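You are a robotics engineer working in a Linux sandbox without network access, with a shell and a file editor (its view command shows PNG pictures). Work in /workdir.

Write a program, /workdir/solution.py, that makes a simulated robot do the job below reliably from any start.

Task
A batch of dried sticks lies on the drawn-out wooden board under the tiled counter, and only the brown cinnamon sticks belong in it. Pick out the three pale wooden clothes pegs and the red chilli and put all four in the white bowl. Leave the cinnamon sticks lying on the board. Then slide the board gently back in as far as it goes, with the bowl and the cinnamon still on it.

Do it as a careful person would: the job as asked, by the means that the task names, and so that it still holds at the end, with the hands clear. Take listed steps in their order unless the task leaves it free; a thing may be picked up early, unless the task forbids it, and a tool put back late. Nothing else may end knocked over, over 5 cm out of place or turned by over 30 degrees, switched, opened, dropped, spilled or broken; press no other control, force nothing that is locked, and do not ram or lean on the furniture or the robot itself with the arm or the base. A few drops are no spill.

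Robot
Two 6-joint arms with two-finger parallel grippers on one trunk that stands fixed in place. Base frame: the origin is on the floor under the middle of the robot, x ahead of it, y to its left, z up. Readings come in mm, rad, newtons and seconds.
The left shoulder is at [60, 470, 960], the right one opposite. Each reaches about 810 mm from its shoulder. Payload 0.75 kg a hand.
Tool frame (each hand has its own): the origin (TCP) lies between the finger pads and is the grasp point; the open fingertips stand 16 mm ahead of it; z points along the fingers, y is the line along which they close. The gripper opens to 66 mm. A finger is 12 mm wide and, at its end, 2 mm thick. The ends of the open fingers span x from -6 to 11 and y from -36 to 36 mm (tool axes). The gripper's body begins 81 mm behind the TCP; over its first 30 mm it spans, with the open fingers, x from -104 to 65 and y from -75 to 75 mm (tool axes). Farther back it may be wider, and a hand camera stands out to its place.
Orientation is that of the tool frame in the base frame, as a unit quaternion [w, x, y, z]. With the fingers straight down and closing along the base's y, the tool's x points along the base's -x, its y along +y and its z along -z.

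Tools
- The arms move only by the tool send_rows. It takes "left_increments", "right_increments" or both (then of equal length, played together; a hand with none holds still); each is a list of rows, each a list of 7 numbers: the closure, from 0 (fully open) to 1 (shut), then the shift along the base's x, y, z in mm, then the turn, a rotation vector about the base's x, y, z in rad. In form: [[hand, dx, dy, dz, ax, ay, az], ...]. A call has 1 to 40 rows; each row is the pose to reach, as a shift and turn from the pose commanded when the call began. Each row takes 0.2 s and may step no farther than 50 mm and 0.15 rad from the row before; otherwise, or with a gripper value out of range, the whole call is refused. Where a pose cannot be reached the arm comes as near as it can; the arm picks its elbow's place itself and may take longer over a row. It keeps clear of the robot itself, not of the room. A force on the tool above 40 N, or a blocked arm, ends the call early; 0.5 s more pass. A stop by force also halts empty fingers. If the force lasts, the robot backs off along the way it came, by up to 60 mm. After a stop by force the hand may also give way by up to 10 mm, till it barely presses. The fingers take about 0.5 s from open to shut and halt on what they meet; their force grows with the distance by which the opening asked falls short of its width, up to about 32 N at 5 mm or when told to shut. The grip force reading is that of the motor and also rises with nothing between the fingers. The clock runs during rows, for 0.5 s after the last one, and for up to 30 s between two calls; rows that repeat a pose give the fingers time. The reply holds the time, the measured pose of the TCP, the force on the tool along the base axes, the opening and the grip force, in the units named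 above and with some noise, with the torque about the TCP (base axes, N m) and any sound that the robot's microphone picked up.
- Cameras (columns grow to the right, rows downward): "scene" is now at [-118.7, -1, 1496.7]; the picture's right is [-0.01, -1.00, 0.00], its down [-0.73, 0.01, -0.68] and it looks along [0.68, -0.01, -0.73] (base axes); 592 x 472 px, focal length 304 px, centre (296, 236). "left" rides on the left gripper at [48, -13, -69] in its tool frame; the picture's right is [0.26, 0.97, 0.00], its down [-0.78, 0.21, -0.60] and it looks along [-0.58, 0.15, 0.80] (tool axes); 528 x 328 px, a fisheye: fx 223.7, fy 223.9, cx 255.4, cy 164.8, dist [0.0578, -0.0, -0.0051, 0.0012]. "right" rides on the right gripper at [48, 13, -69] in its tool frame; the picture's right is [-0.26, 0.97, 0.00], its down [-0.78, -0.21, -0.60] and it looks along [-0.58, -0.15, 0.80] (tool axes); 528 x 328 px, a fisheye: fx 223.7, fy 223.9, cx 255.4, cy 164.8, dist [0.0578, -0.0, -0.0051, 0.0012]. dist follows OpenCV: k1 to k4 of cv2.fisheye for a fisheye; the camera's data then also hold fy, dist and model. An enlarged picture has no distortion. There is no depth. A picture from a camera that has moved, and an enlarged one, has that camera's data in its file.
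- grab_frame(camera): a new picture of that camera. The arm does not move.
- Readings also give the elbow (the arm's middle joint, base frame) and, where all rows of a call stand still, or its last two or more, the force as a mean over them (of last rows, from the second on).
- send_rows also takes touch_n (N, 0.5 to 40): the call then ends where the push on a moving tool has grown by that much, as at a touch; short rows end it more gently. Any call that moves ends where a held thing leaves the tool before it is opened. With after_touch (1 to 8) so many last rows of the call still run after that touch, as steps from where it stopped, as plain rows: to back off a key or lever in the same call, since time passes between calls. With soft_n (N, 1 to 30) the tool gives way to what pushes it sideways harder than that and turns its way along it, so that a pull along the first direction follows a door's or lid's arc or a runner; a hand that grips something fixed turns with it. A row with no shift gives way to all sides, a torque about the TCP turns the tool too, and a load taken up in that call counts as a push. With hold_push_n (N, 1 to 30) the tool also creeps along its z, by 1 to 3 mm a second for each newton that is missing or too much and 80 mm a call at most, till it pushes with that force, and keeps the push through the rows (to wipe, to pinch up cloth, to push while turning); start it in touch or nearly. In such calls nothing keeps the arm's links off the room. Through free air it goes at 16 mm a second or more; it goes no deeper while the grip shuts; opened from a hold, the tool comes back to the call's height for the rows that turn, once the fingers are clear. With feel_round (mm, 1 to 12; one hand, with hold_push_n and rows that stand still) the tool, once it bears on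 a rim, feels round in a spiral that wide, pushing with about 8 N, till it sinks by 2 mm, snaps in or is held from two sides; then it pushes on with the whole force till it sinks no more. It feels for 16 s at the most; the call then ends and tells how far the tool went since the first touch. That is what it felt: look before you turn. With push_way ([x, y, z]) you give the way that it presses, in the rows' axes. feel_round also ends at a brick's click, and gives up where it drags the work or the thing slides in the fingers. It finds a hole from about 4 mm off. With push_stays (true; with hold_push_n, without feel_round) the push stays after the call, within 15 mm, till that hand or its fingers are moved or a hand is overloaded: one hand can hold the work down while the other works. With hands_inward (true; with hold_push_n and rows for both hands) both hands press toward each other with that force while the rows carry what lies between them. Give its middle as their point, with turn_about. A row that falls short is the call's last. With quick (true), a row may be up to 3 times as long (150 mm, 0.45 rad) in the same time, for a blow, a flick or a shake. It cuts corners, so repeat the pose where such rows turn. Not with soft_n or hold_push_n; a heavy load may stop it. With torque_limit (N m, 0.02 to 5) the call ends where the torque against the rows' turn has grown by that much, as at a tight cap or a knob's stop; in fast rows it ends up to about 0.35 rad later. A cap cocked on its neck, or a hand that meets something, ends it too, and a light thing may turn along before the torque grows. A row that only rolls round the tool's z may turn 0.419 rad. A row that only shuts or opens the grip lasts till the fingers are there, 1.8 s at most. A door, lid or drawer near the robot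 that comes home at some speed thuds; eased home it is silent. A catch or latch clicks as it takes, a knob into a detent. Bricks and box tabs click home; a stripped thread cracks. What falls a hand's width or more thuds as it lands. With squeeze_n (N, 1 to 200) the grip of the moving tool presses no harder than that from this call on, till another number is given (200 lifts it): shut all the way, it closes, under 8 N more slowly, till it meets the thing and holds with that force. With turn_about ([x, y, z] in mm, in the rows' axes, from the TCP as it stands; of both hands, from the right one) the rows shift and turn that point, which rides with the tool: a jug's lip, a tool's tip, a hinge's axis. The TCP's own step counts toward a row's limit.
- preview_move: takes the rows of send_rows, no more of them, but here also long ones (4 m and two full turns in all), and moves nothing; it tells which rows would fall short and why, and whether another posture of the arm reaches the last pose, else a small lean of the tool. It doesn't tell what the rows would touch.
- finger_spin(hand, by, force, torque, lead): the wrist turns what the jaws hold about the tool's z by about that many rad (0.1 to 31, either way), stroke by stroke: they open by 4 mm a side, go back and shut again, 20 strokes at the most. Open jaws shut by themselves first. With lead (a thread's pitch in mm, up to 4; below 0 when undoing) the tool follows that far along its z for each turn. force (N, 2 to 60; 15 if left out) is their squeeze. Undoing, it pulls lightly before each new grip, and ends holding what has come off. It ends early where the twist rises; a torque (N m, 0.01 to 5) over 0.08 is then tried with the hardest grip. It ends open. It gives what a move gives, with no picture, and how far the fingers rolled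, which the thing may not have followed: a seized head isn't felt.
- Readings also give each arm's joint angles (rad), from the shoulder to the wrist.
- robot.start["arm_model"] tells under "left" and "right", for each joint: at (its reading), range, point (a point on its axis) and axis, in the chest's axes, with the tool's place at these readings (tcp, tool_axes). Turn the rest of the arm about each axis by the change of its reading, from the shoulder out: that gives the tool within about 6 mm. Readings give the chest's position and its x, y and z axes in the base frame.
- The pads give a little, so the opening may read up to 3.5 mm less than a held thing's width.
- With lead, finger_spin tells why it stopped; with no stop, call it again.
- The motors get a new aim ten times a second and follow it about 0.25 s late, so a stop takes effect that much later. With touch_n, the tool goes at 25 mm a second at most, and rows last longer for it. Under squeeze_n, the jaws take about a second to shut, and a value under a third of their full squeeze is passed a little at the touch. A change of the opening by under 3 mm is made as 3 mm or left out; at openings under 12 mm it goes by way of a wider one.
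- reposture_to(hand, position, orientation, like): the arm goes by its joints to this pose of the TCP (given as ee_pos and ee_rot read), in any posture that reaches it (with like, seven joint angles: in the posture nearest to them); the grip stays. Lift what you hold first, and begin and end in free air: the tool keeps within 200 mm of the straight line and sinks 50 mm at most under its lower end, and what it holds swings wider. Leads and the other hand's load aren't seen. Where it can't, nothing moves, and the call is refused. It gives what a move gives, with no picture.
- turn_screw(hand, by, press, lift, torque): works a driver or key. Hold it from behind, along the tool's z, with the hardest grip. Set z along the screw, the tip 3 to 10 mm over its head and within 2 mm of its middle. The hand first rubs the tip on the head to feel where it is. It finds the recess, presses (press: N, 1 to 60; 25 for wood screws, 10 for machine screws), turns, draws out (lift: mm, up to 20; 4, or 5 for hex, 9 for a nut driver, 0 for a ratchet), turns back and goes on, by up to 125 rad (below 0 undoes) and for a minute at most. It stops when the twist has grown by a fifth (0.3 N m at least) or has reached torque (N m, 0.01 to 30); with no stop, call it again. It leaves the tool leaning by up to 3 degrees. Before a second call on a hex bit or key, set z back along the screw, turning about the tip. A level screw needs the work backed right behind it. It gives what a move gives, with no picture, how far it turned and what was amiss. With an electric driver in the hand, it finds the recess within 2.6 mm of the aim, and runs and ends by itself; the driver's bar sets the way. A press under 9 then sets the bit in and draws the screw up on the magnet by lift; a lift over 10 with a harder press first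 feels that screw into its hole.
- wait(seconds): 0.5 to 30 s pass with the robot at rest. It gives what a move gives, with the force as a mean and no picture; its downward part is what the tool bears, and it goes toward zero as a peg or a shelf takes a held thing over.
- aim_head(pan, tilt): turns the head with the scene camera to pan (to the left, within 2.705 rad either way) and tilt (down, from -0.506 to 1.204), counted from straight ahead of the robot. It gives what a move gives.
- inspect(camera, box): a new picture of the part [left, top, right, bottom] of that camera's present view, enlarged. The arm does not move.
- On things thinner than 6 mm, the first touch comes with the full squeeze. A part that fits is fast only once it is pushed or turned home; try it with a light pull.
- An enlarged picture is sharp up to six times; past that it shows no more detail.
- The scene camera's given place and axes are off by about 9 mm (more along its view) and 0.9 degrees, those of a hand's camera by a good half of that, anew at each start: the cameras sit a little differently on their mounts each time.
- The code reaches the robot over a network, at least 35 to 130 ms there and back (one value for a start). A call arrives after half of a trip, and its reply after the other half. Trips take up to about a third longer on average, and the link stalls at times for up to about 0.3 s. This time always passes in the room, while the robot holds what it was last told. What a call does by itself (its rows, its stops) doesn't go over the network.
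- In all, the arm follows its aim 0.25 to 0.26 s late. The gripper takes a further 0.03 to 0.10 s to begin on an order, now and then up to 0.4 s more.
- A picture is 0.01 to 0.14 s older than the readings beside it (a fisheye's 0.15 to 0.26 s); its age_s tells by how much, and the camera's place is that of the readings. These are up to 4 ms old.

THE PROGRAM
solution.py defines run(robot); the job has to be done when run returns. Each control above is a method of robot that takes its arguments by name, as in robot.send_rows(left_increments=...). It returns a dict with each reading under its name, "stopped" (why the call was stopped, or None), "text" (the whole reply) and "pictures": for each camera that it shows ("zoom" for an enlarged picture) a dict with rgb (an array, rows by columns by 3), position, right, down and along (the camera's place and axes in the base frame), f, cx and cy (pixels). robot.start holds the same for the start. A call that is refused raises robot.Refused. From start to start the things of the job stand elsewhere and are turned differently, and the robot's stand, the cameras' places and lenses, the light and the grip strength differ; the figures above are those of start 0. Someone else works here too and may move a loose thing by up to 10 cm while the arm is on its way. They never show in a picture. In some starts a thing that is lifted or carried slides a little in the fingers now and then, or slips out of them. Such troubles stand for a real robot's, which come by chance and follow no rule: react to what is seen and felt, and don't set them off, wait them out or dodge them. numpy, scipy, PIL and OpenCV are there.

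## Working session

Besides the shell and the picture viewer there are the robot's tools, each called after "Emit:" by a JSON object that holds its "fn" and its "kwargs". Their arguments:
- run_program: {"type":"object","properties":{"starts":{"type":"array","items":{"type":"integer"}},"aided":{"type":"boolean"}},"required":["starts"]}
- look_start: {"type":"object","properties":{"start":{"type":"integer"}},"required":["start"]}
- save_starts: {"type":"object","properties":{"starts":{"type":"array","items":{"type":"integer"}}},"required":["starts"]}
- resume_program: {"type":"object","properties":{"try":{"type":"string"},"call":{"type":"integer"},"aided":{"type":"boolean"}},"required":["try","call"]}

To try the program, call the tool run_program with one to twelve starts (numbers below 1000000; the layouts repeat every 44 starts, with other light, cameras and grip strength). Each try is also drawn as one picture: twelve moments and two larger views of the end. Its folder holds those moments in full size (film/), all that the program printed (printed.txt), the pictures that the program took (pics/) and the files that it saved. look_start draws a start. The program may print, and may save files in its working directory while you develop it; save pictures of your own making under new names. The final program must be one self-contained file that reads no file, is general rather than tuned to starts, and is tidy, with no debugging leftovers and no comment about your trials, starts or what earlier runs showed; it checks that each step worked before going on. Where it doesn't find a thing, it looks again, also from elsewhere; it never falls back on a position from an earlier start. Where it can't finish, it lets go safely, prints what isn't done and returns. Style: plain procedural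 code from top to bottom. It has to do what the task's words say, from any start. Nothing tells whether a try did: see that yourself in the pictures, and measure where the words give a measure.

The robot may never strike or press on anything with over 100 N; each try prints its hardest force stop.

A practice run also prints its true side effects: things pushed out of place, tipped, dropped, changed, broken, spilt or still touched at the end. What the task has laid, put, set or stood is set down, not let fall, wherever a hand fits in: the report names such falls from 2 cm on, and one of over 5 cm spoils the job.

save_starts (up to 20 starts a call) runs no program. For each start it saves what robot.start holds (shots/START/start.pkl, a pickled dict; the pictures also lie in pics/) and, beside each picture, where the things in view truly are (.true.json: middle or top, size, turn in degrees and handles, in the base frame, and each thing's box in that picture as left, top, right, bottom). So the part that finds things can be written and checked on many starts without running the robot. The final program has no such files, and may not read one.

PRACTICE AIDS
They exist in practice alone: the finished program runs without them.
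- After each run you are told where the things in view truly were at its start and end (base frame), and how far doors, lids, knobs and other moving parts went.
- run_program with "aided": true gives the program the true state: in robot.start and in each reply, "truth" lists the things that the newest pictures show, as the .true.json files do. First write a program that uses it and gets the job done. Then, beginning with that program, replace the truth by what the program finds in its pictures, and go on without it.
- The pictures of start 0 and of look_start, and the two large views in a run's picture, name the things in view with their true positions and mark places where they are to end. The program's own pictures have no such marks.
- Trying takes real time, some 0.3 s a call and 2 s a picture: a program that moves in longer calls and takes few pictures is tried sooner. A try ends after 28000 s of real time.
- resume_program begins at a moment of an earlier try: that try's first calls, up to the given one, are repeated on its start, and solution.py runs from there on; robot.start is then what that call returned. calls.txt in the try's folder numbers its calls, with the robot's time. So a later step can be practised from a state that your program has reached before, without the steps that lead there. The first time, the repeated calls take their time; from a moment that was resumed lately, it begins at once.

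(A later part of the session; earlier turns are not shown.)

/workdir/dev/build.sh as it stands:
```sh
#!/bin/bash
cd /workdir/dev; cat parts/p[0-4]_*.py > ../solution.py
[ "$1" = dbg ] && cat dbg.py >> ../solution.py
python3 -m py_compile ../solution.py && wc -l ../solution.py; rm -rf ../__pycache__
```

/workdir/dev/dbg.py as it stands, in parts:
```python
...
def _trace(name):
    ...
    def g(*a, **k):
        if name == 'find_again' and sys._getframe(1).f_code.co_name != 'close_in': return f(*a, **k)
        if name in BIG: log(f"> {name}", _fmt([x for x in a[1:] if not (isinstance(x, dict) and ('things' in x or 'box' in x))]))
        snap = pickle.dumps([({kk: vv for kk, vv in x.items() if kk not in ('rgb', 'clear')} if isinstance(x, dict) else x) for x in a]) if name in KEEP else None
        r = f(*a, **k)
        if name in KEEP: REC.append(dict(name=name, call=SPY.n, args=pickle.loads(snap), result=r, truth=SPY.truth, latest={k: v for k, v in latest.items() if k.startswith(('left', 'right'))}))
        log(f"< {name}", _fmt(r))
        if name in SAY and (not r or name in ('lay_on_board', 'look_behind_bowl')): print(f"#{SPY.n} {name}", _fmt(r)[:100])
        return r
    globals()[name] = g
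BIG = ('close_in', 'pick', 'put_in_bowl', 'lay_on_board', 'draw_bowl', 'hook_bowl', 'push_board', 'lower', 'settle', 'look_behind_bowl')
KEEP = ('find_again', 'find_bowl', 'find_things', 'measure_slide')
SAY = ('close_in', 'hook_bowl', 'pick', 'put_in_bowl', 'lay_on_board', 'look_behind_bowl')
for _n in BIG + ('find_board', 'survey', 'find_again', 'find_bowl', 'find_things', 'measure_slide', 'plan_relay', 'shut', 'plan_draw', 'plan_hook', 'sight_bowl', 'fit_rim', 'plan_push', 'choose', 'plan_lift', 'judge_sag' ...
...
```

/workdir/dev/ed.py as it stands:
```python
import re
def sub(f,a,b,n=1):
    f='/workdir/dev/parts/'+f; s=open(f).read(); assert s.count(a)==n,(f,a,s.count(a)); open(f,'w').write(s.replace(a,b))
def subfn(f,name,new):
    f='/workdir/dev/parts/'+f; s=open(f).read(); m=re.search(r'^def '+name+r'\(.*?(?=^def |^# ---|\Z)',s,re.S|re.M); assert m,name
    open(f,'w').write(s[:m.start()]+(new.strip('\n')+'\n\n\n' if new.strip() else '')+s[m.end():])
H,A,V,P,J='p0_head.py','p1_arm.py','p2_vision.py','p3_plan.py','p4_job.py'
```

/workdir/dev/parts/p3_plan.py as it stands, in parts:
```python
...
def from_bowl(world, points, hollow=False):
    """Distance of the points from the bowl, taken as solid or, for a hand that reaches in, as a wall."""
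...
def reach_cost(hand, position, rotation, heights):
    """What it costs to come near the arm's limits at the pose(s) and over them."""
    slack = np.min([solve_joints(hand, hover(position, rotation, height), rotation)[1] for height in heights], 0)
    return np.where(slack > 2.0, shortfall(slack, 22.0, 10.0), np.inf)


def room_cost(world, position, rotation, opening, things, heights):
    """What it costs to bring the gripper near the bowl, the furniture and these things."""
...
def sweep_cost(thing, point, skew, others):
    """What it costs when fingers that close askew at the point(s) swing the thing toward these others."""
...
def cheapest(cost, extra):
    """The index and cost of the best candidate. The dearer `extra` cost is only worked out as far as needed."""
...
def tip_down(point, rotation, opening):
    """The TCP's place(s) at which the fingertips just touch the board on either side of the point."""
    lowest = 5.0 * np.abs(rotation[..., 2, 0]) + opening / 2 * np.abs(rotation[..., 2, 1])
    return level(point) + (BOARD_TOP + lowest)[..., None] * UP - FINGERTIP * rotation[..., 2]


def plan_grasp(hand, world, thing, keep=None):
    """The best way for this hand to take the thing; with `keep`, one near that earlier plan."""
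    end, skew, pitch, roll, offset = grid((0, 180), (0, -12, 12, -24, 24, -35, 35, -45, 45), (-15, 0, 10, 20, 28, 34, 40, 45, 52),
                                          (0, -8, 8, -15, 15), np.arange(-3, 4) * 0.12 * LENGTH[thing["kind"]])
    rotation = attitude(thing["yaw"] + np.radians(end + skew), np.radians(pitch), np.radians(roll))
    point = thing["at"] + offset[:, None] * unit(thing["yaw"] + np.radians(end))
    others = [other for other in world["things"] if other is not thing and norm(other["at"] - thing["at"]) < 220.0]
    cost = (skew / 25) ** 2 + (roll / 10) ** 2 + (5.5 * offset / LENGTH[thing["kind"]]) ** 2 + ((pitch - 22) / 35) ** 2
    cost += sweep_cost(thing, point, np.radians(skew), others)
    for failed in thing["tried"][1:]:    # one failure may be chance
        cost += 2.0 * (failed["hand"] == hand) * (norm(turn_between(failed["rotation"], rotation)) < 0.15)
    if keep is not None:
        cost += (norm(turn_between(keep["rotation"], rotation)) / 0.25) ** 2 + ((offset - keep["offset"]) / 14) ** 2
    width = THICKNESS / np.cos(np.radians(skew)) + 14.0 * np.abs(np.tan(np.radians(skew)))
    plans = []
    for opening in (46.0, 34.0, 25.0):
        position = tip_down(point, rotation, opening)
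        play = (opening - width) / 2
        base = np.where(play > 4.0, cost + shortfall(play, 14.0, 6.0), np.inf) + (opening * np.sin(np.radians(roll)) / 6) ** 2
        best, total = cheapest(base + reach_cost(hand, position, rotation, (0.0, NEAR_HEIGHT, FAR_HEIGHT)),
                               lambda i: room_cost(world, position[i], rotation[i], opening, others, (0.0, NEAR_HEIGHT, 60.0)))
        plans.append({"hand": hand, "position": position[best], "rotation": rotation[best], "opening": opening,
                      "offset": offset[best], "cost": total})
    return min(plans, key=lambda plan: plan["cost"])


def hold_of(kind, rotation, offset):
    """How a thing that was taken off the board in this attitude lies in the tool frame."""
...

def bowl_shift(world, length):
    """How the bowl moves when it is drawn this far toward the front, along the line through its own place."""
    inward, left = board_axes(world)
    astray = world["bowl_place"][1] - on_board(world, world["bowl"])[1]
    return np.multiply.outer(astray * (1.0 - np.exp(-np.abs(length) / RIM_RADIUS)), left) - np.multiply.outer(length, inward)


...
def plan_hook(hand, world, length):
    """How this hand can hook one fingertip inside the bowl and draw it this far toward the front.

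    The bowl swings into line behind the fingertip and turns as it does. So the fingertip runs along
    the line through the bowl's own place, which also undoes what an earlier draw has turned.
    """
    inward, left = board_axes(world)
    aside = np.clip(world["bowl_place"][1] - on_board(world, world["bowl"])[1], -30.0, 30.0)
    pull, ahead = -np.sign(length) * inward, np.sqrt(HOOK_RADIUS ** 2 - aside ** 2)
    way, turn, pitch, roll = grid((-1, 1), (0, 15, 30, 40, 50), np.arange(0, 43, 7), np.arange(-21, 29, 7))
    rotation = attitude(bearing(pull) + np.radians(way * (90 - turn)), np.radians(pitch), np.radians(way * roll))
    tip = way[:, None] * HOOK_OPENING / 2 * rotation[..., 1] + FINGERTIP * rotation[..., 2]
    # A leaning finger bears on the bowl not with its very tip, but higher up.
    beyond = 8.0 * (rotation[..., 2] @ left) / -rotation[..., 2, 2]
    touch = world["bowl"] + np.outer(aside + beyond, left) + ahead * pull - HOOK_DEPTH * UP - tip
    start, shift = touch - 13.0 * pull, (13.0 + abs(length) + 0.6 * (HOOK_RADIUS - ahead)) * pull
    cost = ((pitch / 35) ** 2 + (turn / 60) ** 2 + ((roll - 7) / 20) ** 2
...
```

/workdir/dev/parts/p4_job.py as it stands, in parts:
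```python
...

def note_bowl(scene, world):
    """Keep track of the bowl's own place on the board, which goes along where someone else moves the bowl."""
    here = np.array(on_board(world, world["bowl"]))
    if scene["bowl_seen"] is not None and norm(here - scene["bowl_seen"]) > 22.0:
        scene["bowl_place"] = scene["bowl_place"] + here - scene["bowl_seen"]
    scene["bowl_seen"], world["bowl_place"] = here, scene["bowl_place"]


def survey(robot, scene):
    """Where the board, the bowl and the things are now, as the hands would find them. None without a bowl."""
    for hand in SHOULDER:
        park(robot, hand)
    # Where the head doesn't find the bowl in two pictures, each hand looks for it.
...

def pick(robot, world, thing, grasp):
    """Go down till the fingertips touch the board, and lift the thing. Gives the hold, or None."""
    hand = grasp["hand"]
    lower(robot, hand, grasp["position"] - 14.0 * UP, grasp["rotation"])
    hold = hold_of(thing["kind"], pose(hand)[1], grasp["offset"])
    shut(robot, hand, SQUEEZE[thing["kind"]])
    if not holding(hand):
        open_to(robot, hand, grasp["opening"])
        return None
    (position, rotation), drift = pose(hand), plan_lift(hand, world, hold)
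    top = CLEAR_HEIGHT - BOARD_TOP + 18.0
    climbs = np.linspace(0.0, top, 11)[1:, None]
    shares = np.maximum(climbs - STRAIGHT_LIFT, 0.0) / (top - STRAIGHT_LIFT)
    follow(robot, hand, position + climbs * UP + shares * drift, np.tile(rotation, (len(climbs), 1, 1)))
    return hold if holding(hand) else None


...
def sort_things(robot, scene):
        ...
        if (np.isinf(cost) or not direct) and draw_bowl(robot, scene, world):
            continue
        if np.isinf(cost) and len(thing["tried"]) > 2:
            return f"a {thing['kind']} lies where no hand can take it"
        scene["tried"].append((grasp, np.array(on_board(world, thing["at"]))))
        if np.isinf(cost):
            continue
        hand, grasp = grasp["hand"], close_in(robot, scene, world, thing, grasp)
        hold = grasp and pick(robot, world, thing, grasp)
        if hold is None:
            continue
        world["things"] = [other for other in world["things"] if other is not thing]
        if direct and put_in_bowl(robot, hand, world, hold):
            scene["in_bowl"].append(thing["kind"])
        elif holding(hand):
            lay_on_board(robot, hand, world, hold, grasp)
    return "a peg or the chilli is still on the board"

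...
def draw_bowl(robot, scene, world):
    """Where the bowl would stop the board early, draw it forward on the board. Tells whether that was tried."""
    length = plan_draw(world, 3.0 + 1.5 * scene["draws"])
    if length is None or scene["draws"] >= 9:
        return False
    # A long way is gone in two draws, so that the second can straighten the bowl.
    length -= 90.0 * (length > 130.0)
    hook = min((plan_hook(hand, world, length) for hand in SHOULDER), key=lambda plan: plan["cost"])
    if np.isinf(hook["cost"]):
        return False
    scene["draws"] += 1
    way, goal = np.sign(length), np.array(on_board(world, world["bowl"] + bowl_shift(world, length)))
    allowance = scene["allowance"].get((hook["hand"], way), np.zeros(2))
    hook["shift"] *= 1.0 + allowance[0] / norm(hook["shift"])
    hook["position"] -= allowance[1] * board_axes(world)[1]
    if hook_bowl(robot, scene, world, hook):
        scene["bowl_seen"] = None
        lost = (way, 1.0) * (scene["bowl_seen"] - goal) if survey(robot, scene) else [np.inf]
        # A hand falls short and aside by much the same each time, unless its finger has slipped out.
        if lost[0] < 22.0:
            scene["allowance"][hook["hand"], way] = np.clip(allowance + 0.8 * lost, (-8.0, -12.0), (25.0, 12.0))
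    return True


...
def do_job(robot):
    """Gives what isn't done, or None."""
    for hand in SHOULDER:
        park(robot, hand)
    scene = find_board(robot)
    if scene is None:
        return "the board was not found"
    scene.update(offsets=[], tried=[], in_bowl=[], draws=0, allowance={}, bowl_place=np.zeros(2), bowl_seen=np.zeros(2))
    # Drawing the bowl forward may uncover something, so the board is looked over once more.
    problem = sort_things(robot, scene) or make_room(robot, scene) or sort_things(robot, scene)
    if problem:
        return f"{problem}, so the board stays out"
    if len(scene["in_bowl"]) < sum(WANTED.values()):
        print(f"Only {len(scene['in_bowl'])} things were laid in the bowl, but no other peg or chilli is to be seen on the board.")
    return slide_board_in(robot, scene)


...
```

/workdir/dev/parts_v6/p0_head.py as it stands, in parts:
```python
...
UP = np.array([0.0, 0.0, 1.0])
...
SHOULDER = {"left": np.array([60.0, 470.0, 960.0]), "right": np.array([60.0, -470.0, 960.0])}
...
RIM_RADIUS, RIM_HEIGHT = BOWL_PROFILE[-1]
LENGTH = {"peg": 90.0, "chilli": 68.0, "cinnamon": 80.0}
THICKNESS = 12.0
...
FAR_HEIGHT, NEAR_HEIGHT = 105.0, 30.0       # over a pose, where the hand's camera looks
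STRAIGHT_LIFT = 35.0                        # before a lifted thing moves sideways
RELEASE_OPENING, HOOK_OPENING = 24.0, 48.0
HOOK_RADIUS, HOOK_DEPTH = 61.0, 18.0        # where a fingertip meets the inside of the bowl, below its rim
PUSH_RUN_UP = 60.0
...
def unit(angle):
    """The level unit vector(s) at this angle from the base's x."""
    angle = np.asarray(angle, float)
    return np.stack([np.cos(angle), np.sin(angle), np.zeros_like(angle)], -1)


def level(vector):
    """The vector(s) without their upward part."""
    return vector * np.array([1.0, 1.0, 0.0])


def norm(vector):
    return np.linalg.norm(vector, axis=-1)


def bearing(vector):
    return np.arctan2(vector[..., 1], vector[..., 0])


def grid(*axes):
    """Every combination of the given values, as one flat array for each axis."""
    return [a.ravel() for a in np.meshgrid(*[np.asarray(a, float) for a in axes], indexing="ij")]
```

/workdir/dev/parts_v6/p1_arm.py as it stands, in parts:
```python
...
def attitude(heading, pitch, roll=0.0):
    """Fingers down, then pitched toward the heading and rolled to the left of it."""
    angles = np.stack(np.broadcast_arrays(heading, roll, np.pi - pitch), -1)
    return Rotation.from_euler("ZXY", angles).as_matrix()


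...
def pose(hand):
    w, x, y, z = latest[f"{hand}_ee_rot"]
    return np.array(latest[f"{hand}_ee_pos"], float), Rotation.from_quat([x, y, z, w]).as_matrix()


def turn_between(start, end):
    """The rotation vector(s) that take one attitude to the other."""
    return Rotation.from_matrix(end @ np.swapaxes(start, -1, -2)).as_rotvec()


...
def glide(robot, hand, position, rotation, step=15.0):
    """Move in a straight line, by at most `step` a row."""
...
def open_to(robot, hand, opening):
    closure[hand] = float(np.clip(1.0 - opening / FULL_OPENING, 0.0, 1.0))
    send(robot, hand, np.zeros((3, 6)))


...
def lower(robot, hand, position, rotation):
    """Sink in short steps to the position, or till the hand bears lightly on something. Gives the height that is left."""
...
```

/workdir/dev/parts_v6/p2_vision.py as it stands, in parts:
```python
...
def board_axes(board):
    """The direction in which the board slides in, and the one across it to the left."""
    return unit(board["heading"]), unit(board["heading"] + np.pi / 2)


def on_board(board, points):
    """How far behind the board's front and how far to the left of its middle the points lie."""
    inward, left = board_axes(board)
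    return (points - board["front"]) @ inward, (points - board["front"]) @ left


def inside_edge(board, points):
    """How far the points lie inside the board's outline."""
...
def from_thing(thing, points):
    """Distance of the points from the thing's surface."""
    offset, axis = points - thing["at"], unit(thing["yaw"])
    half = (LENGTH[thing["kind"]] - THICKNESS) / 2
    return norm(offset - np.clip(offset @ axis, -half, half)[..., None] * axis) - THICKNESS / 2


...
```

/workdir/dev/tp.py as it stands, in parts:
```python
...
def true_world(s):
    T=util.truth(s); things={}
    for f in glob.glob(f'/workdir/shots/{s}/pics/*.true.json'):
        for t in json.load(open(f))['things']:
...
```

```bash
cd /workdir/dev; python3 - <<'EOF'
from ed import *
subfn(J,'note_bowl','''def note_bowl(scene, world):
    """Keep track of the bowl's own place on the board, and of how far the hands' pulls have swung it aside."""
    here = np.array(on_board(world, world["bowl"]))
    moved = here - scene["bowl_seen"]
    if scene["pulled"]:
        scene["swung"] += moved[1]
    elif norm(moved) > 22.0:    # by someone else
        scene["bowl_place"] = scene["bowl_place"] + moved
    scene.update(bowl_seen=here, pulled=False)
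    astray = scene["bowl_place"][1] - here[1]
    world.update(bowl_place=scene["bowl_place"], steer=np.clip(-scene["swung"], astray - 15.0, astray + 15.0))
''')
sub(J,'''        scene["bowl_seen"] = None
''','''        scene["pulled"] = True
''')
sub(J,'''    scene.update(offsets=[], tried=[], in_bowl=[], draws=0, allowance={}, bowl_place=np.zeros(2), bowl_seen=np.zeros(2))
''','''    scene.update(offsets=[], tried=[], in_bowl=[], draws=0, allowance={},
                 bowl_place=np.zeros(2), bowl_seen=np.zeros(2), pulled=False, swung=0.0)
''')
subfn(P,'bowl_shift','''def bowl_shift(world, length):
    """How the bowl moves when it is drawn this far toward the front, and steered."""
    inward, left = board_axes(world)
    aside = world["steer"] * (1.0 - np.exp(-np.abs(length) / RIM_RADIUS))
    return np.multiply.outer(aside, left) - np.multiply.outer(length, inward)
''')
sub(P,'''    The bowl swings into line behind the fingertip and turns as it does. So the fingertip runs along
    the line through the bowl's own place, which also undoes what an earlier draw has turned.
''','''    The bowl swings into line behind the fingertip and turns as it does. So the fingertip runs along
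    the line that the bowl stood on, which also undoes what an earlier draw has turned.
''')
sub(P,'''    aside = np.clip(world["bowl_place"][1] - on_board(world, world["bowl"])[1], -30.0, 30.0)
''','''    aside = np.clip(world["steer"], -30.0, 30.0)
''')
sub(P,'''def plan_grasp(hand, world, thing, keep=None):
    """The best way for this hand to take the thing; with `keep`, one near that earlier plan."""
''','''def change_cost(hand, thing, keep, rotation, offset):
    """What it costs to repeat what has failed more than once, or to depart from the plan `keep`."""
    cost = sum(2.0 * (norm(turn_between(failed["rotation"], rotation)) < 0.15) for failed in thing["tried"][1:] if failed["hand"] == hand)
    if keep is None:
        return cost
    return cost + (norm(turn_between(keep["rotation"], rotation)) / 0.25) ** 2 + ((offset - keep["offset"]) / 14) ** 2


def plan_rake(hand, world, thing, others, keep):
    """How this hand can draw the near end of a thing toward it, where that lies askew and far off."""
    outward = unit(bearing(thing["at"] - SHOULDER[hand]))
    axis = unit(thing["yaw"]) * np.sign(unit(thing["yaw"]) @ outward)
    turn, pitch, share, beyond = grid((0, -12, 12), (34, 40, 45, 52), (0.16, 0.24, 0.32), (0, 7, 14))
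    rotation, offset = attitude(bearing(outward) + np.radians(turn), np.radians(pitch)), -share * LENGTH[thing["kind"]]
    position = tip_down(thing["at"] + np.outer(offset, axis) + np.outer(beyond, outward), rotation, 0.0)
    cost = 6.0 + (turn / 30) ** 2 + ((share - 0.24) / 0.1) ** 2 + ((beyond - 14) / 9) ** 2 + ((pitch - 34) / 35) ** 2
    cost += change_cost(hand, thing, keep, rotation, offset) + reach_cost(hand, position, rotation, (0.0, NEAR_HEIGHT, FAR_HEIGHT))
    best, total = cheapest(cost, lambda i: room_cost(world, position[i], rotation[i], 0.0, others, (0.0, NEAR_HEIGHT, 60.0)))
    along, back = grid(np.linspace(-0.5, 0.5, 7) * LENGTH[thing["kind"]], (0.25, 0.5, 0.75))
    way = thing["at"] + np.outer(along, axis) - np.outer(back * RAKE, outward)
    free = np.min([inside_edge(world, way), from_bowl(world, way), *[from_thing(other, way) for other in others]]) > THICKNESS
    useful = (thing["at"] - SHOULDER[hand]) @ outward > 680.0 and axis @ outward < 0.9
    return {"hand": hand, "position": position[best], "rotation": rotation[best], "opening": 34.0, "offset": offset[best],
            "rake": -RAKE * outward, "cost": total if free and useful else np.inf}


def plan_grasp(hand, world, thing, keep=None):
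    """The best way for this hand to take the thing, or to rake it nearer first; with `keep`, one near that earlier plan."""
''')
sub(P,'''    cost += sweep_cost(thing, point, np.radians(skew), others)
    for failed in thing["tried"][1:]:    # one failure may be chance
        cost += 2.0 * (failed["hand"] == hand) * (norm(turn_between(failed["rotation"], rotation)) < 0.15)
    if keep is not None:
        cost += (norm(turn_between(keep["rotation"], rotation)) / 0.25) ** 2 + ((offset - keep["offset"]) / 14) ** 2
''','''    cost += sweep_cost(thing, point, np.radians(skew), others) + change_cost(hand, thing, keep, rotation, offset)
''')
sub(P,'''    plans = []
    for opening in (46.0, 34.0, 25.0):
''','''    plans = []
    for opening in (46.0, 34.0, 25.0):
''')
sub(P,'''    return min(plans, key=lambda plan: plan["cost"])


def hold_of''','''    return min([*plans, plan_rake(hand, world, thing, others, keep)], key=lambda plan: plan["cost"])


def hold_of''')
sub(H,'''STRAIGHT_LIFT = 35.0                        # before a lifted thing moves sideways
''','''STRAIGHT_LIFT = 35.0                        # before a lifted thing moves sideways
RAKE = 55.0                                 # how far fingertips go that draw a far thing nearer
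''')
sub(J,'''def pick(robot, world, thing, grasp):
''','''def rake(robot, plan):
    """Set the shut fingertips down just beyond the thing, and draw it nearer."""
    hand = plan["hand"]
    open_to(robot, hand, 0.0)
    lower(robot, hand, plan["position"] - 14.0 * UP, plan["rotation"])
    glide(robot, hand, pose(hand)[0] + plan["rake"], plan["rotation"], step=6.0)


def pick(robot, world, thing, grasp):
''')
sub(J,'''        hold = grasp and pick(robot, world, thing, grasp)
''','''        if grasp and "rake" in grasp:
            rake(robot, grasp)
            continue
        hold = grasp and pick(robot, world, thing, grasp)
''')
EOF
sed -i "s/^BIG = ('close_in',/BIG = ('rake', 'close_in',/; s/if name in SAY and (not r or/if name in SAY and (not r or/; s/^SAY = ('close_in',/SAY = ('rake', 'close_in',/" dbg.py; ./build.sh dbg; cat env.py; sed -n 1,60p tp2.py
```

```text
1375 ../solution.py
import sys,time,pickle,json,glob,os; sys.path.insert(0,'/workdir/dev')
import util
exec(''.join(open(f).read() for f in sorted(glob.glob('/workdir/dev/parts/p[0-4]_*.py'))))
np.set_printoptions(precision=1, suppress=True, linewidth=200)
KIND={'dolly peg':'peg','dried chilli':'chilli','cinnamon stick':'cinnamon','soup bowl':'bowl'}
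class Fake:
    def __init__(s,p,h): s.p=p; s.h=h
    def grab_frame(s,camera): return {'pictures':{s.h:s.p}}
def records(run,name):
    """yield (record, picture) for traced vision calls"""
    D=pickle.load(open(run+'/rec.pkl','rb'))
    files=[(f,json.load(open(f))) for f in sorted(glob.glob(run+'/pics/*.json')) if not f.endswith('true.json') and '/000_' not in f and not f.endswith('scene.json')]
    calls=sorted({r['call'] for r in D['rec']})
    files=files[1:]
    if len(files)!=len(calls): print('mismatch',run,len(files),len(calls))
    for r in D['rec']:
        if r['name']!=name: continue
        f=files[calls.index(r['call'])][0][:-5]+'.png'; p=util.load(f); h=f[:-4].split('_')[-1]
        if h!='zoom':
            latest.update(r['latest']); p=hand_picture(Fake(p,h),h)
        else: p['position']=r['args'][0]['position']
        r['hand']=h; r['file']=f
        yield r,p
def true_near(r,kind,at):
    c=[t for t in r['truth'] if KIND.get(t['name'])==kind]
    return min(c,key=lambda t:norm(level(np.array(t['centre'])-at))) if c else None
exec(open('/workdir/dev/tp.py').read().split("if __name__")[0])
for s in range(44):
    w=true_world(s); w['in_bowl']=['chilli']; u,v=on_board(w,w['bowl'])
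    rel={h:plan_release(h,w,hold_of('peg',attitude(0.,.45),0.))['cost'] for h in SHOULDER}
    o=[f"u{u:.0f} v{v:.0f} rel {rel['left']:.0f}/{rel['right']:.0f}"]
    for t in w['things']:
        if t['kind']=='cinnamon': continue
        g={h:plan_grasp(h,w,t)['cost'] for h in SHOULDER}; h=min(g,key=g.get)
        old=t['at']; out=level(old-SHOULDER[h]); t['at']=old+22*out/norm(out); far=plan_grasp(h,w,t)['cost']; t['at']=old
        o.append(f"{t['kind'][0]} {g['left']:.0f}/{g['right']:.0f}"+(f"(+22:{far:.0f})" if far>6 else ''))
    print(s,' | '.join(o))
```

```bash
cd /workdir/dev; python3 - <<'EOF'
from ed import *
sub(J,"    elif norm(moved) > 22.0:    # by someone else\n","    elif norm(moved) > 22.0:    # seen for the first time, or moved by someone else\n")
EOF
sed -n 1,40p tp.py; cat > t_rake.py <<'EOF'
exec(open('/workdir/dev/tp.py').read().split("if __name__")[0])
for s in range(44):
    w=true_world(s); w['in_bowl']=['chilli']
    for t in w['things']:
        if t['kind']=='cinnamon': continue
        out=level(t['at']-SHOULDER['right'])
        if norm(out)<670 or norm(level(t['at']-SHOULDER['left']))<670: continue
        old=t['at']; o=[]
        for far in (0,12,25,40):
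            t['at']=old+far*out/norm(out)
            g=min((plan_grasp(h,w,t) for h in SHOULDER),key=lambda g:g['cost'])
            o.append(f"{g['hand'][0]}{'RAKE' if 'rake' in g else ''} {g['cost']:.1f}")
        t['at']=old
        print(s,t['kind'],old[:2],round(np.degrees(t['yaw'])),'d',round(norm(out)),'edge',round(inside_edge(w,old)),' | '.join(o),flush=True)
EOF
time python3 t_rake.py
```

```text
import sys,time,pickle,json,glob; sys.path.insert(0,'/workdir/dev')
import util
exec(''.join(open(f'/workdir/dev/parts/{n}.py').read() for n in('p0_head','p1_arm','p2_vision','p3_plan','p4_job')))
KIND={'dolly peg':'peg','dried chilli':'chilli','cinnamon stick':'cinnamon'}
def true_world(s):
    T=util.truth(s); things={}
    for f in glob.glob(f'/workdir/shots/{s}/pics/*.true.json'):
        for t in json.load(open(f))['things']:
            if t['name'] in KIND: things[tuple(t['centre'])]=dict(kind=KIND[t['name']],at=np.array(t['centre']),yaw=np.radians(t['yaw']))
    return dict(front=np.array([*T['H'][:2],800.]),heading=np.pi/4,counter=462.,bowl=np.array([*T['bowl']['centre'][:2],861.]),things=list(things.values()),in_bowl=[])
def ang(R):
    a=Rotation.from_matrix(R).as_euler('ZXY',degrees=True); return round(a[0]),round((180-a[2]+180)%360-180),round(a[1])
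import re
def seen_worlds():
    W={}
    for d in sorted(glob.glob('/workdir/runs/0[2-9]*_start*')):
        s=int(d.split('start')[1])
        try: R=[r for r in pickle.load(open(d+'/rec.pkl','rb'))['rec'] if r['name']=='find_things']
        except Exception: continue
        if not R or int(d.split('/')[-1][:3])<21: continue
        w=R[0]['args'][1]; w['things']=[dict(t,tried=[]) for t in R[0]['result'] if t['fit']>SURE_FIT[t['kind']]]
        w['in_bowl']=[]; w['offset']=np.zeros(3)
        tw=true_world(s%44); shift_world(w,level(tw['bowl']-w['bowl']))
        W[s%44]=w
    return dict(sorted(W.items()))
if __name__=='__main__':
  for s in map(int,sys.argv[1:] or range(44)):
    w=true_world(s); t0=time.time(); o=[]
    w['in_bowl']=['chilli']
    rel={h:plan_release(h,w,hold_of('peg',attitude(0.,.45),0.)) for h in SHOULDER}
    o.append('rel '+' '.join(f"{h[0]}{r['cost']:.1f}" for h,r in rel.items()))
    for t in w['things']:
        if t['kind']=='cinnamon': continue
        g={h:plan_grasp(h,w,t) for h in SHOULDER}; b=min(g.values(),key=lambda p:p['cost'])
        a=ang(b['rotation'])
        o.append(f"{t['kind'][0]} {g['left']['cost']:.1f}/{g['right']['cost']:.1f} (s{(a[0]-np.degrees(t['yaw'])+90)%180-90:.0f} p{a[1]} r{a[2]} o{b['offset']:.0f} w{b['opening']:.0f})")
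    goal=w['front']+58*board_axes(w)[0]
    o.append('rim '+' '.join(f"{plan_rim_grasp(h,w,goal)['cost']:.1f}" for h in SHOULDER))
    w['bowl']=goal; w['things']=[t for t in w['things'] if t['kind']=='cinnamon']
    p=plan_push('left',w,320); o.append(f"push {p['cost']:.1f} v{on_board(w,p['position'])[1]:.0f} {ang(p['rotation'])[:2]}")Traceback (most recent call last):
  File "/workdir/dev/t_rake.py", line 11, in <module>
    g=min((plan_grasp(h,w,t) for h in SHOULDER),key=lambda g:g['cost'])
  File "/workdir/dev/t_rake.py", line 11, in <genexpr>
    g=min((plan_grasp(h,w,t) for h in SHOULDER),key=lambda g:g['cost'])
           ~~~~~~~~~~^^^^^^^
  File "<string>", line 688, in plan_grasp
  File "<string>", line 656, in change_cost
KeyError: 'tried'

real	0m0.493s
user	0m0.529s
sys	0m0.082s
```

```bash
cd /workdir/dev; sed -i "s/    w=true_world(s); w\['in_bowl'\]=\['chilli'\]/    w=true_world(s); w['in_bowl']=['chilli']; [t.update(tried=[]) for t in w['things']]/" t_rake.py; time python3 t_rake.py
```

```text
0 peg [ 684. -110.] -10 d 720 edge 49 r 1.3 | r 1.9 | r 3.4 | r 6.1
1 peg [ 706. -169.] -45 d 713 edge 24 r 9.6 | r 11.4 | r 13.5 | r 18.7
2 peg [600. -68.] -107 d 673 edge 118 r 0.1 | r 0.3 | r 0.5 | r 0.8
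3 peg [ 695. -170.] 140 d 702 edge 60 r 4.0 | r 4.8 | r 5.4 | rRAKE 7.8
4 peg [ 670. -146.] -109 d 691 edge 83 r 0.5 | r 0.8 | r 1.3 | r 1.9
9 peg [718. -93.] 80 d 758 edge 136 r 8.0 | r 11.3 | l inf | l inf
12 peg [670. -64.] 98 d 733 edge 167 r 5.7 | rRAKE 7.8 | rRAKE 11.0 | r 20.1
14 peg [ 685. -112.] -122 d 720 edge 82 r 0.8 | r 1.2 | r 2.1 | r 4.1
16 peg [ 673. -114.] 79 d 709 edge 73 r 1.5 | r 1.8 | r 3.2 | r 5.3
19 peg [ 677. -119.] -121 d 710 edge 75 r 0.5 | r 0.8 | r 1.3 | r 2.7
21 peg [ 682. -120.] 95 d 714 edge 69 r 3.4 | r 5.0 | rRAKE 7.0 | rRAKE 10.2
22 chilli [553.   0.] 165 d 681 edge 155 l 0.5 | l 0.8 | l 1.2 | l 2.7
22 peg [ 624. -102.] -149 d 673 edge 115 r 0.0 | r 0.1 | r 0.1 | r 0.3
23 peg [625.  93.] 145 d 798 edge 226 l 1.1 | l 0.3 | l 0.1 | l 0.1
23 peg [ 654. -138.] -50 d 680 edge 45 r 6.6 | r 8.7 | r 10.6 | rRAKE 8.7
24 peg [ 647. -118.] 77 d 684 edge 107 r 0.6 | r 0.8 | r 1.3 | r 3.2
26 peg [ 701. -163.] -45 d 711 edge 30 r 11.0 | r 13.1 | r 15.1 | r 20.7
30 peg [ 684. -148.] 136 d 702 edge 43 r 4.5 | r 5.3 | r 6.9 | rRAKE 7.8
31 peg [ 666. -133.] -56 d 693 edge 53 r 5.2 | r 6.8 | r 9.0 | rRAKE 7.2
33 peg [ 638. -102.] 130 d 685 edge 73 r 4.8 | rRAKE 6.1 | rRAKE 8.5 | r 15.3
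36 peg [ 696. -117.] 54 d 727 edge 74 r 0.8 | r 1.3 | r 2.8 | r 5.5
37 peg [ 664. -140.] 8 d 688 edge 88 r 0.3 | r 0.4 | r 0.5 | r 0.8
39 peg [709. -97.] -122 d 749 edge 134 r 2.4 | r 4.1 | r 7.2 | r 12.7
40 peg [ 713. -136.] 163 d 733 edge 58 r 2.2 | r 3.8 | r 6.3 | r 10.6
41 chilli [594.  56.] 116 d 750 edge 228 l 0.8 | l 0.5 | l 0.1 | l 0.1
41 peg [ 651. -144.] -129 d 675 edge 82 r 0.1 | r 0.1 | r 0.3 | r 0.5
real	0m17.089s
user	0m16.328s
sys	0m0.899s
```

```bash
cd /workdir/dev; python3 - <<'EOF'
from ed import *
sub(P,"    cost = 6.0 + (turn / 30) ** 2 + ((share - 0.24) / 0.1) ** 2 + ((beyond - 14) / 9) ** 2 + ((pitch - 34) / 35) ** 2\n",
      "    cost = 2.5 + (turn / 30) ** 2 + ((share - 0.24) / 0.15) ** 2 + ((beyond - 14) / 13) ** 2 + ((pitch - 34) / 35) ** 2\n")
sub(P,'(0.16, 0.24, 0.32), (0, 7, 14))','(0.16, 0.24, 0.32, 0.4), (0, 7, 14))')
sub(P,'''    free = np.min([inside_edge(world, way), from_bowl(world, way), *[from_thing(other, way) for other in others]]) > THICKNESS
    useful = (thing["at"] - SHOULDER[hand]) @ outward > 680.0 and axis @ outward < 0.9
''','''    free = np.min([inside_edge(world, way) - 10.0, from_bowl(world, way), *[from_thing(other, way) for other in others]]) > THICKNESS
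    useful = (thing["at"] - SHOULDER[hand]) @ outward > 730.0 and axis @ outward < 0.9
''')
EOF
python3 t_rake.py | grep -v "r 0\.[0-9] | r [01]\."; python3 - <<'EOF'
exec(open('/workdir/dev/tp.py').read().split("if __name__")[0])
w=true_world(9); [t.update(tried=[]) for t in w['things']]
t=min(w['things'],key=lambda t:t['at'][1]); t['at']=np.array([752.,-79,806]); t['yaw']=np.radians(68)
for d in (0,-8,-16):
    t['at']=np.array([752.,-79,806])+d*unit(.5); g=plan_grasp('right',w,t); print(d,g['cost'],'rake' in g, g['offset'])
EOF
```

```text
0 peg [ 684. -110.] -10 d 720 edge 49 r 1.3 | r 1.9 | rRAKE 3.1 | rRAKE 4.5
1 peg [ 706. -169.] -45 d 713 edge 24 r 9.6 | r 11.4 | r 13.5 | r 18.7
3 peg [ 695. -170.] 140 d 702 edge 60 r 4.0 | r 4.8 | r 5.4 | rRAKE 4.0
9 peg [718. -93.] 80 d 758 edge 136 rRAKE 4.7 | rRAKE 7.3 | l inf | l inf
12 peg [670. -64.] 98 d 733 edge 167 rRAKE 3.0 | rRAKE 3.8 | rRAKE 5.9 | rRAKE 10.7
16 peg [ 673. -114.] 79 d 709 edge 73 r 1.5 | r 1.8 | r 3.2 | rRAKE 3.5
21 peg [ 682. -120.] 95 d 714 edge 69 r 3.4 | r 5.0 | r 7.5 | rRAKE 5.1
22 chilli [553.   0.] 165 d 681 edge 155 l 0.5 | l 0.8 | l 1.2 | l 2.7
23 peg [625.  93.] 145 d 798 edge 226 l 1.1 | l 0.3 | l 0.1 | l 0.1
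23 peg [ 654. -138.] -50 d 680 edge 45 r 6.6 | r 8.7 | r 10.6 | r 12.9
26 peg [ 701. -163.] -45 d 711 edge 30 r 11.0 | r 13.1 | r 15.1 | r 20.7
30 peg [ 684. -148.] 136 d 702 edge 43 r 4.5 | r 5.3 | r 6.9 | r 10.6
31 peg [ 666. -133.] -56 d 693 edge 53 r 5.2 | r 6.8 | r 9.0 | r 13.9
33 peg [ 638. -102.] 130 d 685 edge 73 r 4.8 | r 6.2 | r 9.4 | r 15.3
39 peg [709. -97.] -122 d 749 edge 134 r 2.4 | r 4.1 | rRAKE 5.9 | rRAKE 10.6
40 peg [ 713. -136.] 163 d 733 edge 58 r 2.2 | rRAKE 3.2 | rRAKE 4.5 | rRAKE 7.4
41 chilli [594.  56.] 116 d 750 edge 228 l 0.8 | l 0.5 | l 0.1 | l 0.1
0 inf False -32.4
-8 11.665872328681195 True -36.0
-16 9.189550940749193 True -36.0
```

```bash
cd /workdir/dev; ./build.sh dbg
```

```text
1375 ../solution.py
```

Emit:
{"fn": "run_program", "kwargs": {"starts": [185,229,273,188,232,216,260,197,215,241], "aided": true}}

```text
start 185: the program ran to its end; ended at 406 s after 266 calls; force stops 0; side effects: none; picture: runs/032_start185/film.png
truly, at the start (base frame, mm): dried chilli middle [461.0, 152.0, 806.0], turned -99.0 degrees; soup bowl middle [682.0, 102.0, 830.0], turned -45.0 degrees; dolly peg middle [583.0, 215.0, 805.0], turned -45.0 degrees; dolly peg middle [618.0, 251.0, 805.0], turned -45.0 degrees; dolly peg middle [718.0, -93.0, 805.0], turned 80.0 degrees; pull-out board middle [728.0, 144.0, 786.0], slid to 200.0 (shut 0.0, open 200.0)
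truly, at the end (base frame, mm): dried chilli middle [689.0, 133.0, 810.0], turned -30.0 degrees; soup bowl middle [695.0, 142.0, 830.0], turned -42.0 degrees; dolly peg middle [696.0, 143.0, 821.0], turned -35.0 degrees; dolly peg middle [689.0, 133.0, 824.0], turned -35.0 degrees; dolly peg middle [724.0, 140.0, 830.0], turned 118.0 degrees; pull-out board middle [945.0, 362.0, 786.0], slid to -107.2 (shut 0.0, open 200.0)
truly, parts that move: pull-out board slides from 0 (shut) to 200 (open) mm: 200 at the start, -107.2 to 200 on the way, -107.2 at the end
#137 rake None
The board is in as far as the bowl allows, about 13 mm short of its own stop.
calls 266 clock 405.9 real 1346

start 229: the program ran to its end; ended at 483 s after 278 calls; force stops 0; side effects: bowl was pushed out of place; picture: runs/032_start229/film.png
truly, at the start (base frame, mm): dried chilli middle [461.0, 152.0, 806.0], turned -100.0 degrees; soup bowl middle [682.0, 102.0, 830.0], turned -45.0 degrees; dolly peg middle [583.0, 215.0, 805.0], turned -45.0 degrees; dolly peg middle [618.0, 250.0, 805.0], turned -45.0 degrees; dolly peg middle [718.0, -93.0, 805.0], turned 80.0 degrees; pull-out board middle [728.0, 144.0, 786.0], slid to 200.0 (shut 0.0, open 200.0)
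truly, at the end (base frame, mm): dried chilli middle [485.0, -81.0, 810.0], turned 147.0 degrees; soup bowl middle [486.0, -75.0, 830.0], turned -50.0 degrees; dolly peg middle [484.0, -81.0, 822.0], turned -33.0 degrees; dolly peg middle [484.0, -66.0, 819.0], turned -32.0 degrees; dolly peg middle [727.0, -94.0, 805.0], turned 92.0 degrees; pull-out board middle [728.0, 144.0, 786.0], slid to 200.0 (shut 0.0, open 200.0)
truly, parts that move: pull-out board slides from 0 (shut) to 200 (open) mm: 200 at the start, 199.6 to 200 on the way, 200 at the end
#143 rake None
#161 rake None
#171 close_in None
#188 rake None
#206 rake None
#215 close_in None
#232 rake None
#250 rake None
Not done: a peg lies where no hand can take it, so the board stays out.
calls 278 clock 481.4 real 1472

start 273: the program ran to its end; ended at 406 s after 240 calls; force stops 0; side effects: bowl was pushed out of place; picture: runs/032_start273/film.png
truly, at the start (base frame, mm): dried chilli middle [461.0, 152.0, 806.0], turned -100.0 degrees; soup bowl middle [682.0, 102.0, 830.0], turned -45.0 degrees; dolly peg middle [583.0, 215.0, 805.0], turned -45.0 degrees; dolly peg middle [618.0, 250.0, 805.0], turned -45.0 degrees; dolly peg middle [718.0, -93.0, 805.0], turned 80.0 degrees; pull-out board middle [728.0, 144.0, 786.0], slid to 200.0 (shut 0.0, open 200.0)
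truly, at the end (base frame, mm): dried chilli middle [483.0, -85.0, 811.0], turned -29.0 degrees; soup bowl middle [483.0, -83.0, 830.0], turned -39.0 degrees; dolly peg middle [486.0, -80.0, 822.0], turned -43.0 degrees; dolly peg middle [650.0, 333.0, 805.0], turned -41.0 degrees; dolly peg middle [479.0, -94.0, 833.0], turned 46.0 degrees; pull-out board middle [728.0, 144.0, 786.0], slid to 199.6 (shut 0.0, open 200.0)
truly, parts that move: pull-out board slides from 0 (shut) to 200 (open) mm: 200 at the start, 199.3 to 200 on the way, 199.6 at the end
#70 close_in None
#112 rake None
#127 rake None
#142 rake None
#166 rake None
#181 rake None
Not done: a peg lies where no hand can take it, so the board stays out.
calls 240 clock 398.3 real 1213

start 188: the program ran to its end; ended at 424 s after 266 calls; force stops 0; side effects: bowl was pushed out of place; picture: runs/032_start188/film.png
truly, at the start (base frame, mm): dried chilli middle [527.0, 49.0, 806.0], turned -147.0 degrees; soup bowl middle [682.0, 102.0, 830.0], turned -45.0 degrees; dolly peg middle [583.0, 215.0, 805.0], turned -45.0 degrees; dolly peg middle [618.0, 251.0, 805.0], turned -45.0 degrees; dolly peg middle [670.0, -64.0, 805.0], turned 98.0 degrees; pull-out board middle [728.0, 144.0, 786.0], slid to 200.0 (shut 0.0, open 200.0)
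truly, at the end (base frame, mm): dried chilli middle [717.0, 128.0, 810.0], turned -90.0 degrees; soup bowl middle [717.0, 129.0, 830.0], turned -76.0 degrees; dolly peg middle [722.0, 130.0, 822.0], turned -81.0 degrees; dolly peg middle [710.0, 128.0, 823.0], turned -81.0 degrees; dolly peg middle [714.0, 127.0, 835.0], turned 28.0 degrees; pull-out board middle [946.0, 362.0, 786.0], slid to -108.1 (shut 0.0, open 200.0)
truly, parts that move: pull-out board slides from 0 (shut) to 200 (open) mm: 200 at the start, -108.1 to 200 on the way, -108.1 at the end
#123 look_behind_bowl [{kind=peg at=[663.8 -76.7 806. ] yaw=-1.50 fit=0.81 tried=[]}]
#145 rake None
#159 look_behind_bowl []
#188 look_behind_bowl [{kind=peg at=[ 602.5 -104.5  806. ] yaw=1.53 fit=0.77 tried=[]}]
The board is in as far as the bowl allows, about 13 mm short of its own stop.
calls 266 clock 423.5 real 1288

start 232: the program ran to its end; ended at 533 s after 310 calls; force stops 0; side effects: bowl was pushed out of place; dried chilli was let fall 3 cm into its place; picture: runs/032_start232/film.png
truly, at the start (base frame, mm): dried chilli middle [527.0, 49.0, 806.0], turned -147.0 degrees; soup bowl middle [682.0, 102.0, 830.0], turned -45.0 degrees; dolly peg middle [583.0, 215.0, 805.0], turned -45.0 degrees; dolly peg middle [618.0, 250.0, 805.0], turned -45.0 degrees; dolly peg middle [670.0, -64.0, 805.0], turned 98.0 degrees; pull-out board middle [728.0, 144.0, 786.0], slid to 200.0 (shut 0.0, open 200.0)
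truly, at the end (base frame, mm): dried chilli middle [713.0, 122.0, 810.0], turned 104.0 degrees; soup bowl middle [717.0, 126.0, 830.0], turned -90.0 degrees; dolly peg middle [720.0, 128.0, 822.0], turned -67.0 degrees; dolly peg middle [708.0, 123.0, 822.0], turned -67.0 degrees; dolly peg middle [729.0, 112.0, 832.0], turned 52.0 degrees; pull-out board middle [949.0, 364.0, 786.0], slid to -111.8 (shut 0.0, open 200.0)
truly, parts that move: pull-out board slides from 0 (shut) to 200 (open) mm: 200 at the start, -111.8 to 200 on the way, -111.8 at the end
#125 look_behind_bowl [{kind=peg at=[666.2 -64.8 806. ] yaw=-1.48 fit=0.57 tried=[]}]
#139 pick None
#148 look_behind_bowl [{kind=peg at=[678.8 -55.  806. ] yaw=1.15 fit=0.50 tried=[]}]
#159 rake None
#167 look_behind_bowl [{kind=peg at=[678.8 -57.1 806. ] yaw=1.17 fit=0.73 tried=[{hand=right position=[655.4 -97.  813.8] 
#178 rake None
#186 look_behind_bowl [{kind=peg at=[679.1 -55.6 806. ] yaw=1.16 fit=0.71 tried=[{hand=right position=[655.4 -97.  813.8] 
#197 rake None
#210 look_behind_bowl []
calls 310 clock 533.1 real 1696

start 216: the program ran to its end; ended at 337 s after 221 calls; force stops 0; side effects: dolly peg was let fall 2 cm into its place; picture: runs/032_start216/film.png
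truly, at the start (base frame, mm): dried chilli middle [508.0, 64.0, 806.0], turned -56.0 degrees; soup bowl middle [672.0, 93.0, 830.0], turned -45.0 degrees; dolly peg middle [573.0, 206.0, 805.0], turned -45.0 degrees; dolly peg middle [513.0, 194.0, 805.0], turned -25.0 degrees; dolly peg middle [713.0, -136.0, 805.0], turned 163.0 degrees; pull-out board middle [763.0, 179.0, 786.0], slid to 200.0 (shut 0.0, open 200.0)
truly, at the end (base frame, mm): dried chilli middle [714.0, 117.0, 810.0], turned -44.0 degrees; soup bowl middle [713.0, 115.0, 830.0], turned -67.0 degrees; dolly peg middle [699.0, 111.0, 821.0], turned -42.0 degrees; dolly peg middle [716.0, 118.0, 822.0], turned -37.0 degrees; dolly peg middle [710.0, 107.0, 833.0], turned -140.0 degrees; pull-out board middle [936.0, 352.0, 786.0], slid to -44.5 (shut 0.0, open 200.0)
truly, parts that move: pull-out board slides from 0 (shut) to 200 (open) mm: 200 at the start, -44.5 to 200 on the way, -44.5 at the end
#126 rake None
The board is in as far as the bowl allows, about 70 mm short of its own stop.
calls 221 clock 336.7 real 1042

start 260: the program ran to its end; ended at 373 s after 235 calls; force stops 0; side effects: none; picture: runs/032_start260/film.png
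truly, at the start (base frame, mm): dried chilli middle [508.0, 64.0, 806.0], turned -56.0 degrees; soup bowl middle [672.0, 93.0, 830.0], turned -45.0 degrees; dolly peg middle [573.0, 206.0, 805.0], turned -45.0 degrees; dolly peg middle [513.0, 194.0, 805.0], turned -25.0 degrees; dolly peg middle [713.0, -136.0, 805.0], turned 163.0 degrees; pull-out board middle [763.0, 179.0, 786.0], slid to 200.0 (shut 0.0, open 200.0)
truly, at the end (base frame, mm): dried chilli middle [694.0, 120.0, 810.0], turned -16.0 degrees; soup bowl middle [698.0, 130.0, 830.0], turned -27.0 degrees; dolly peg middle [692.0, 137.0, 819.0], turned -18.0 degrees; dolly peg middle [696.0, 121.0, 822.0], turned -14.0 degrees; dolly peg middle [698.0, 135.0, 831.0], turned -130.0 degrees; pull-out board middle [936.0, 352.0, 786.0], slid to -43.8 (shut 0.0, open 200.0)
truly, parts that move: pull-out board slides from 0 (shut) to 200 (open) mm: 200 at the start, -43.8 to 200 on the way, -43.8 at the end
#123 rake None
The board is in as far as the bowl allows, about 75 mm short of its own stop.
calls 235 clock 373.2 real 1233

start 197: the program ran to its end; ended at 320 s after 219 calls; force stops 0; side effects: none; picture: runs/032_start197/film.png
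truly, at the start (base frame, mm): dried chilli middle [483.0, 91.0, 806.0], turned 139.0 degrees; soup bowl middle [690.0, 110.0, 830.0], turned -45.0 degrees; dolly peg middle [496.0, 180.0, 805.0], turned 127.0 degrees; dolly peg middle [626.0, 259.0, 805.0], turned -45.0 degrees; dolly peg middle [682.0, -120.0, 805.0], turned 95.0 degrees; pull-out board middle [763.0, 179.0, 786.0], slid to 200.0 (shut 0.0, open 200.0)
truly, at the end (base frame, mm): dried chilli middle [714.0, 140.0, 810.0], turned 149.0 degrees; soup bowl middle [716.0, 144.0, 830.0], turned -43.0 degrees; dolly peg middle [713.0, 155.0, 818.0], turned 151.0 degrees; dolly peg middle [713.0, 139.0, 822.0], turned -31.0 degrees; dolly peg middle [713.0, 136.0, 832.0], turned 38.0 degrees; pull-out board middle [952.0, 367.0, 786.0], slid to -66.0 (shut 0.0, open 200.0)
truly, parts that move: pull-out board slides from 0 (shut) to 200 (open) mm: 200 at the start, -66 to 200 on the way, -66 at the end
The board is in as far as the bowl allows, about 53 mm short of its own stop.
calls 219 clock 320.1 real 1017

start 215: the program ran to its end; ended at 408 s after 259 calls; force stops 0; side effects: none; picture: runs/032_start215/film.png
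truly, at the start (base frame, mm): dried chilli middle [527.0, 145.0, 806.0], turned -105.0 degrees; soup bowl middle [688.0, 108.0, 830.0], turned -45.0 degrees; dolly peg middle [589.0, 221.0, 805.0], turned -45.0 degrees; dolly peg middle [624.0, 257.0, 805.0], turned -45.0 degrees; dolly peg middle [709.0, -98.0, 805.0], turned -122.0 degrees; pull-out board middle [728.0, 144.0, 786.0], slid to 200.0 (shut 0.0, open 200.0)
truly, at the end (base frame, mm): dried chilli middle [714.0, 140.0, 810.0], turned -126.0 degrees; soup bowl middle [717.0, 138.0, 830.0], turned -44.0 degrees; dolly peg middle [711.0, 138.0, 823.0], turned -37.0 degrees; dolly peg middle [722.0, 133.0, 833.0], turned -33.0 degrees; dolly peg middle [714.0, 129.0, 843.0], turned -134.0 degrees; pull-out board middle [952.0, 368.0, 786.0], slid to -116.6 (shut 0.0, open 200.0)
truly, parts that move: pull-out board slides from 0 (shut) to 200 (open) mm: 200 at the start, -116.6 to 200 on the way, -116.6 at the end
#22 put_in_bowl False
#34 lay_on_board None
calls 259 clock 407.9 real 1211

start 241: the program ran to its end; ended at 329 s after 224 calls; force stops 0; side effects: none; picture: runs/032_start241/film.png
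truly, at the start (base frame, mm): dried chilli middle [483.0, 91.0, 806.0], turned 139.0 degrees; soup bowl middle [690.0, 110.0, 830.0], turned -45.0 degrees; dolly peg middle [496.0, 180.0, 805.0], turned 127.0 degrees; dolly peg middle [626.0, 259.0, 805.0], turned -45.0 degrees; dolly peg middle [682.0, -120.0, 805.0], turned 95.0 degrees; pull-out board middle [763.0, 179.0, 786.0], slid to 200.0 (shut 0.0, open 200.0)
truly, at the end (base frame, mm): dried chilli middle [705.0, 143.0, 810.0], turned 157.0 degrees; soup bowl middle [706.0, 149.0, 830.0], turned -33.0 degrees; dolly peg middle [703.0, 146.0, 822.0], turned 143.0 degrees; dolly peg middle [711.0, 155.0, 823.0], turned -37.0 degrees; dolly peg middle [707.0, 141.0, 833.0], turned 42.0 degrees; pull-out board middle [951.0, 367.0, 786.0], slid to -65.2 (shut 0.0, open 200.0)
truly, parts that move: pull-out board slides from 0 (shut) to 200 (open) mm: 200 at the start, -65.2 to 200 on the way, -65.2 at the end
The board is in as far as the bowl allows, about 52 mm short of its own stop.
calls 224 clock 328.7 real 1054
```

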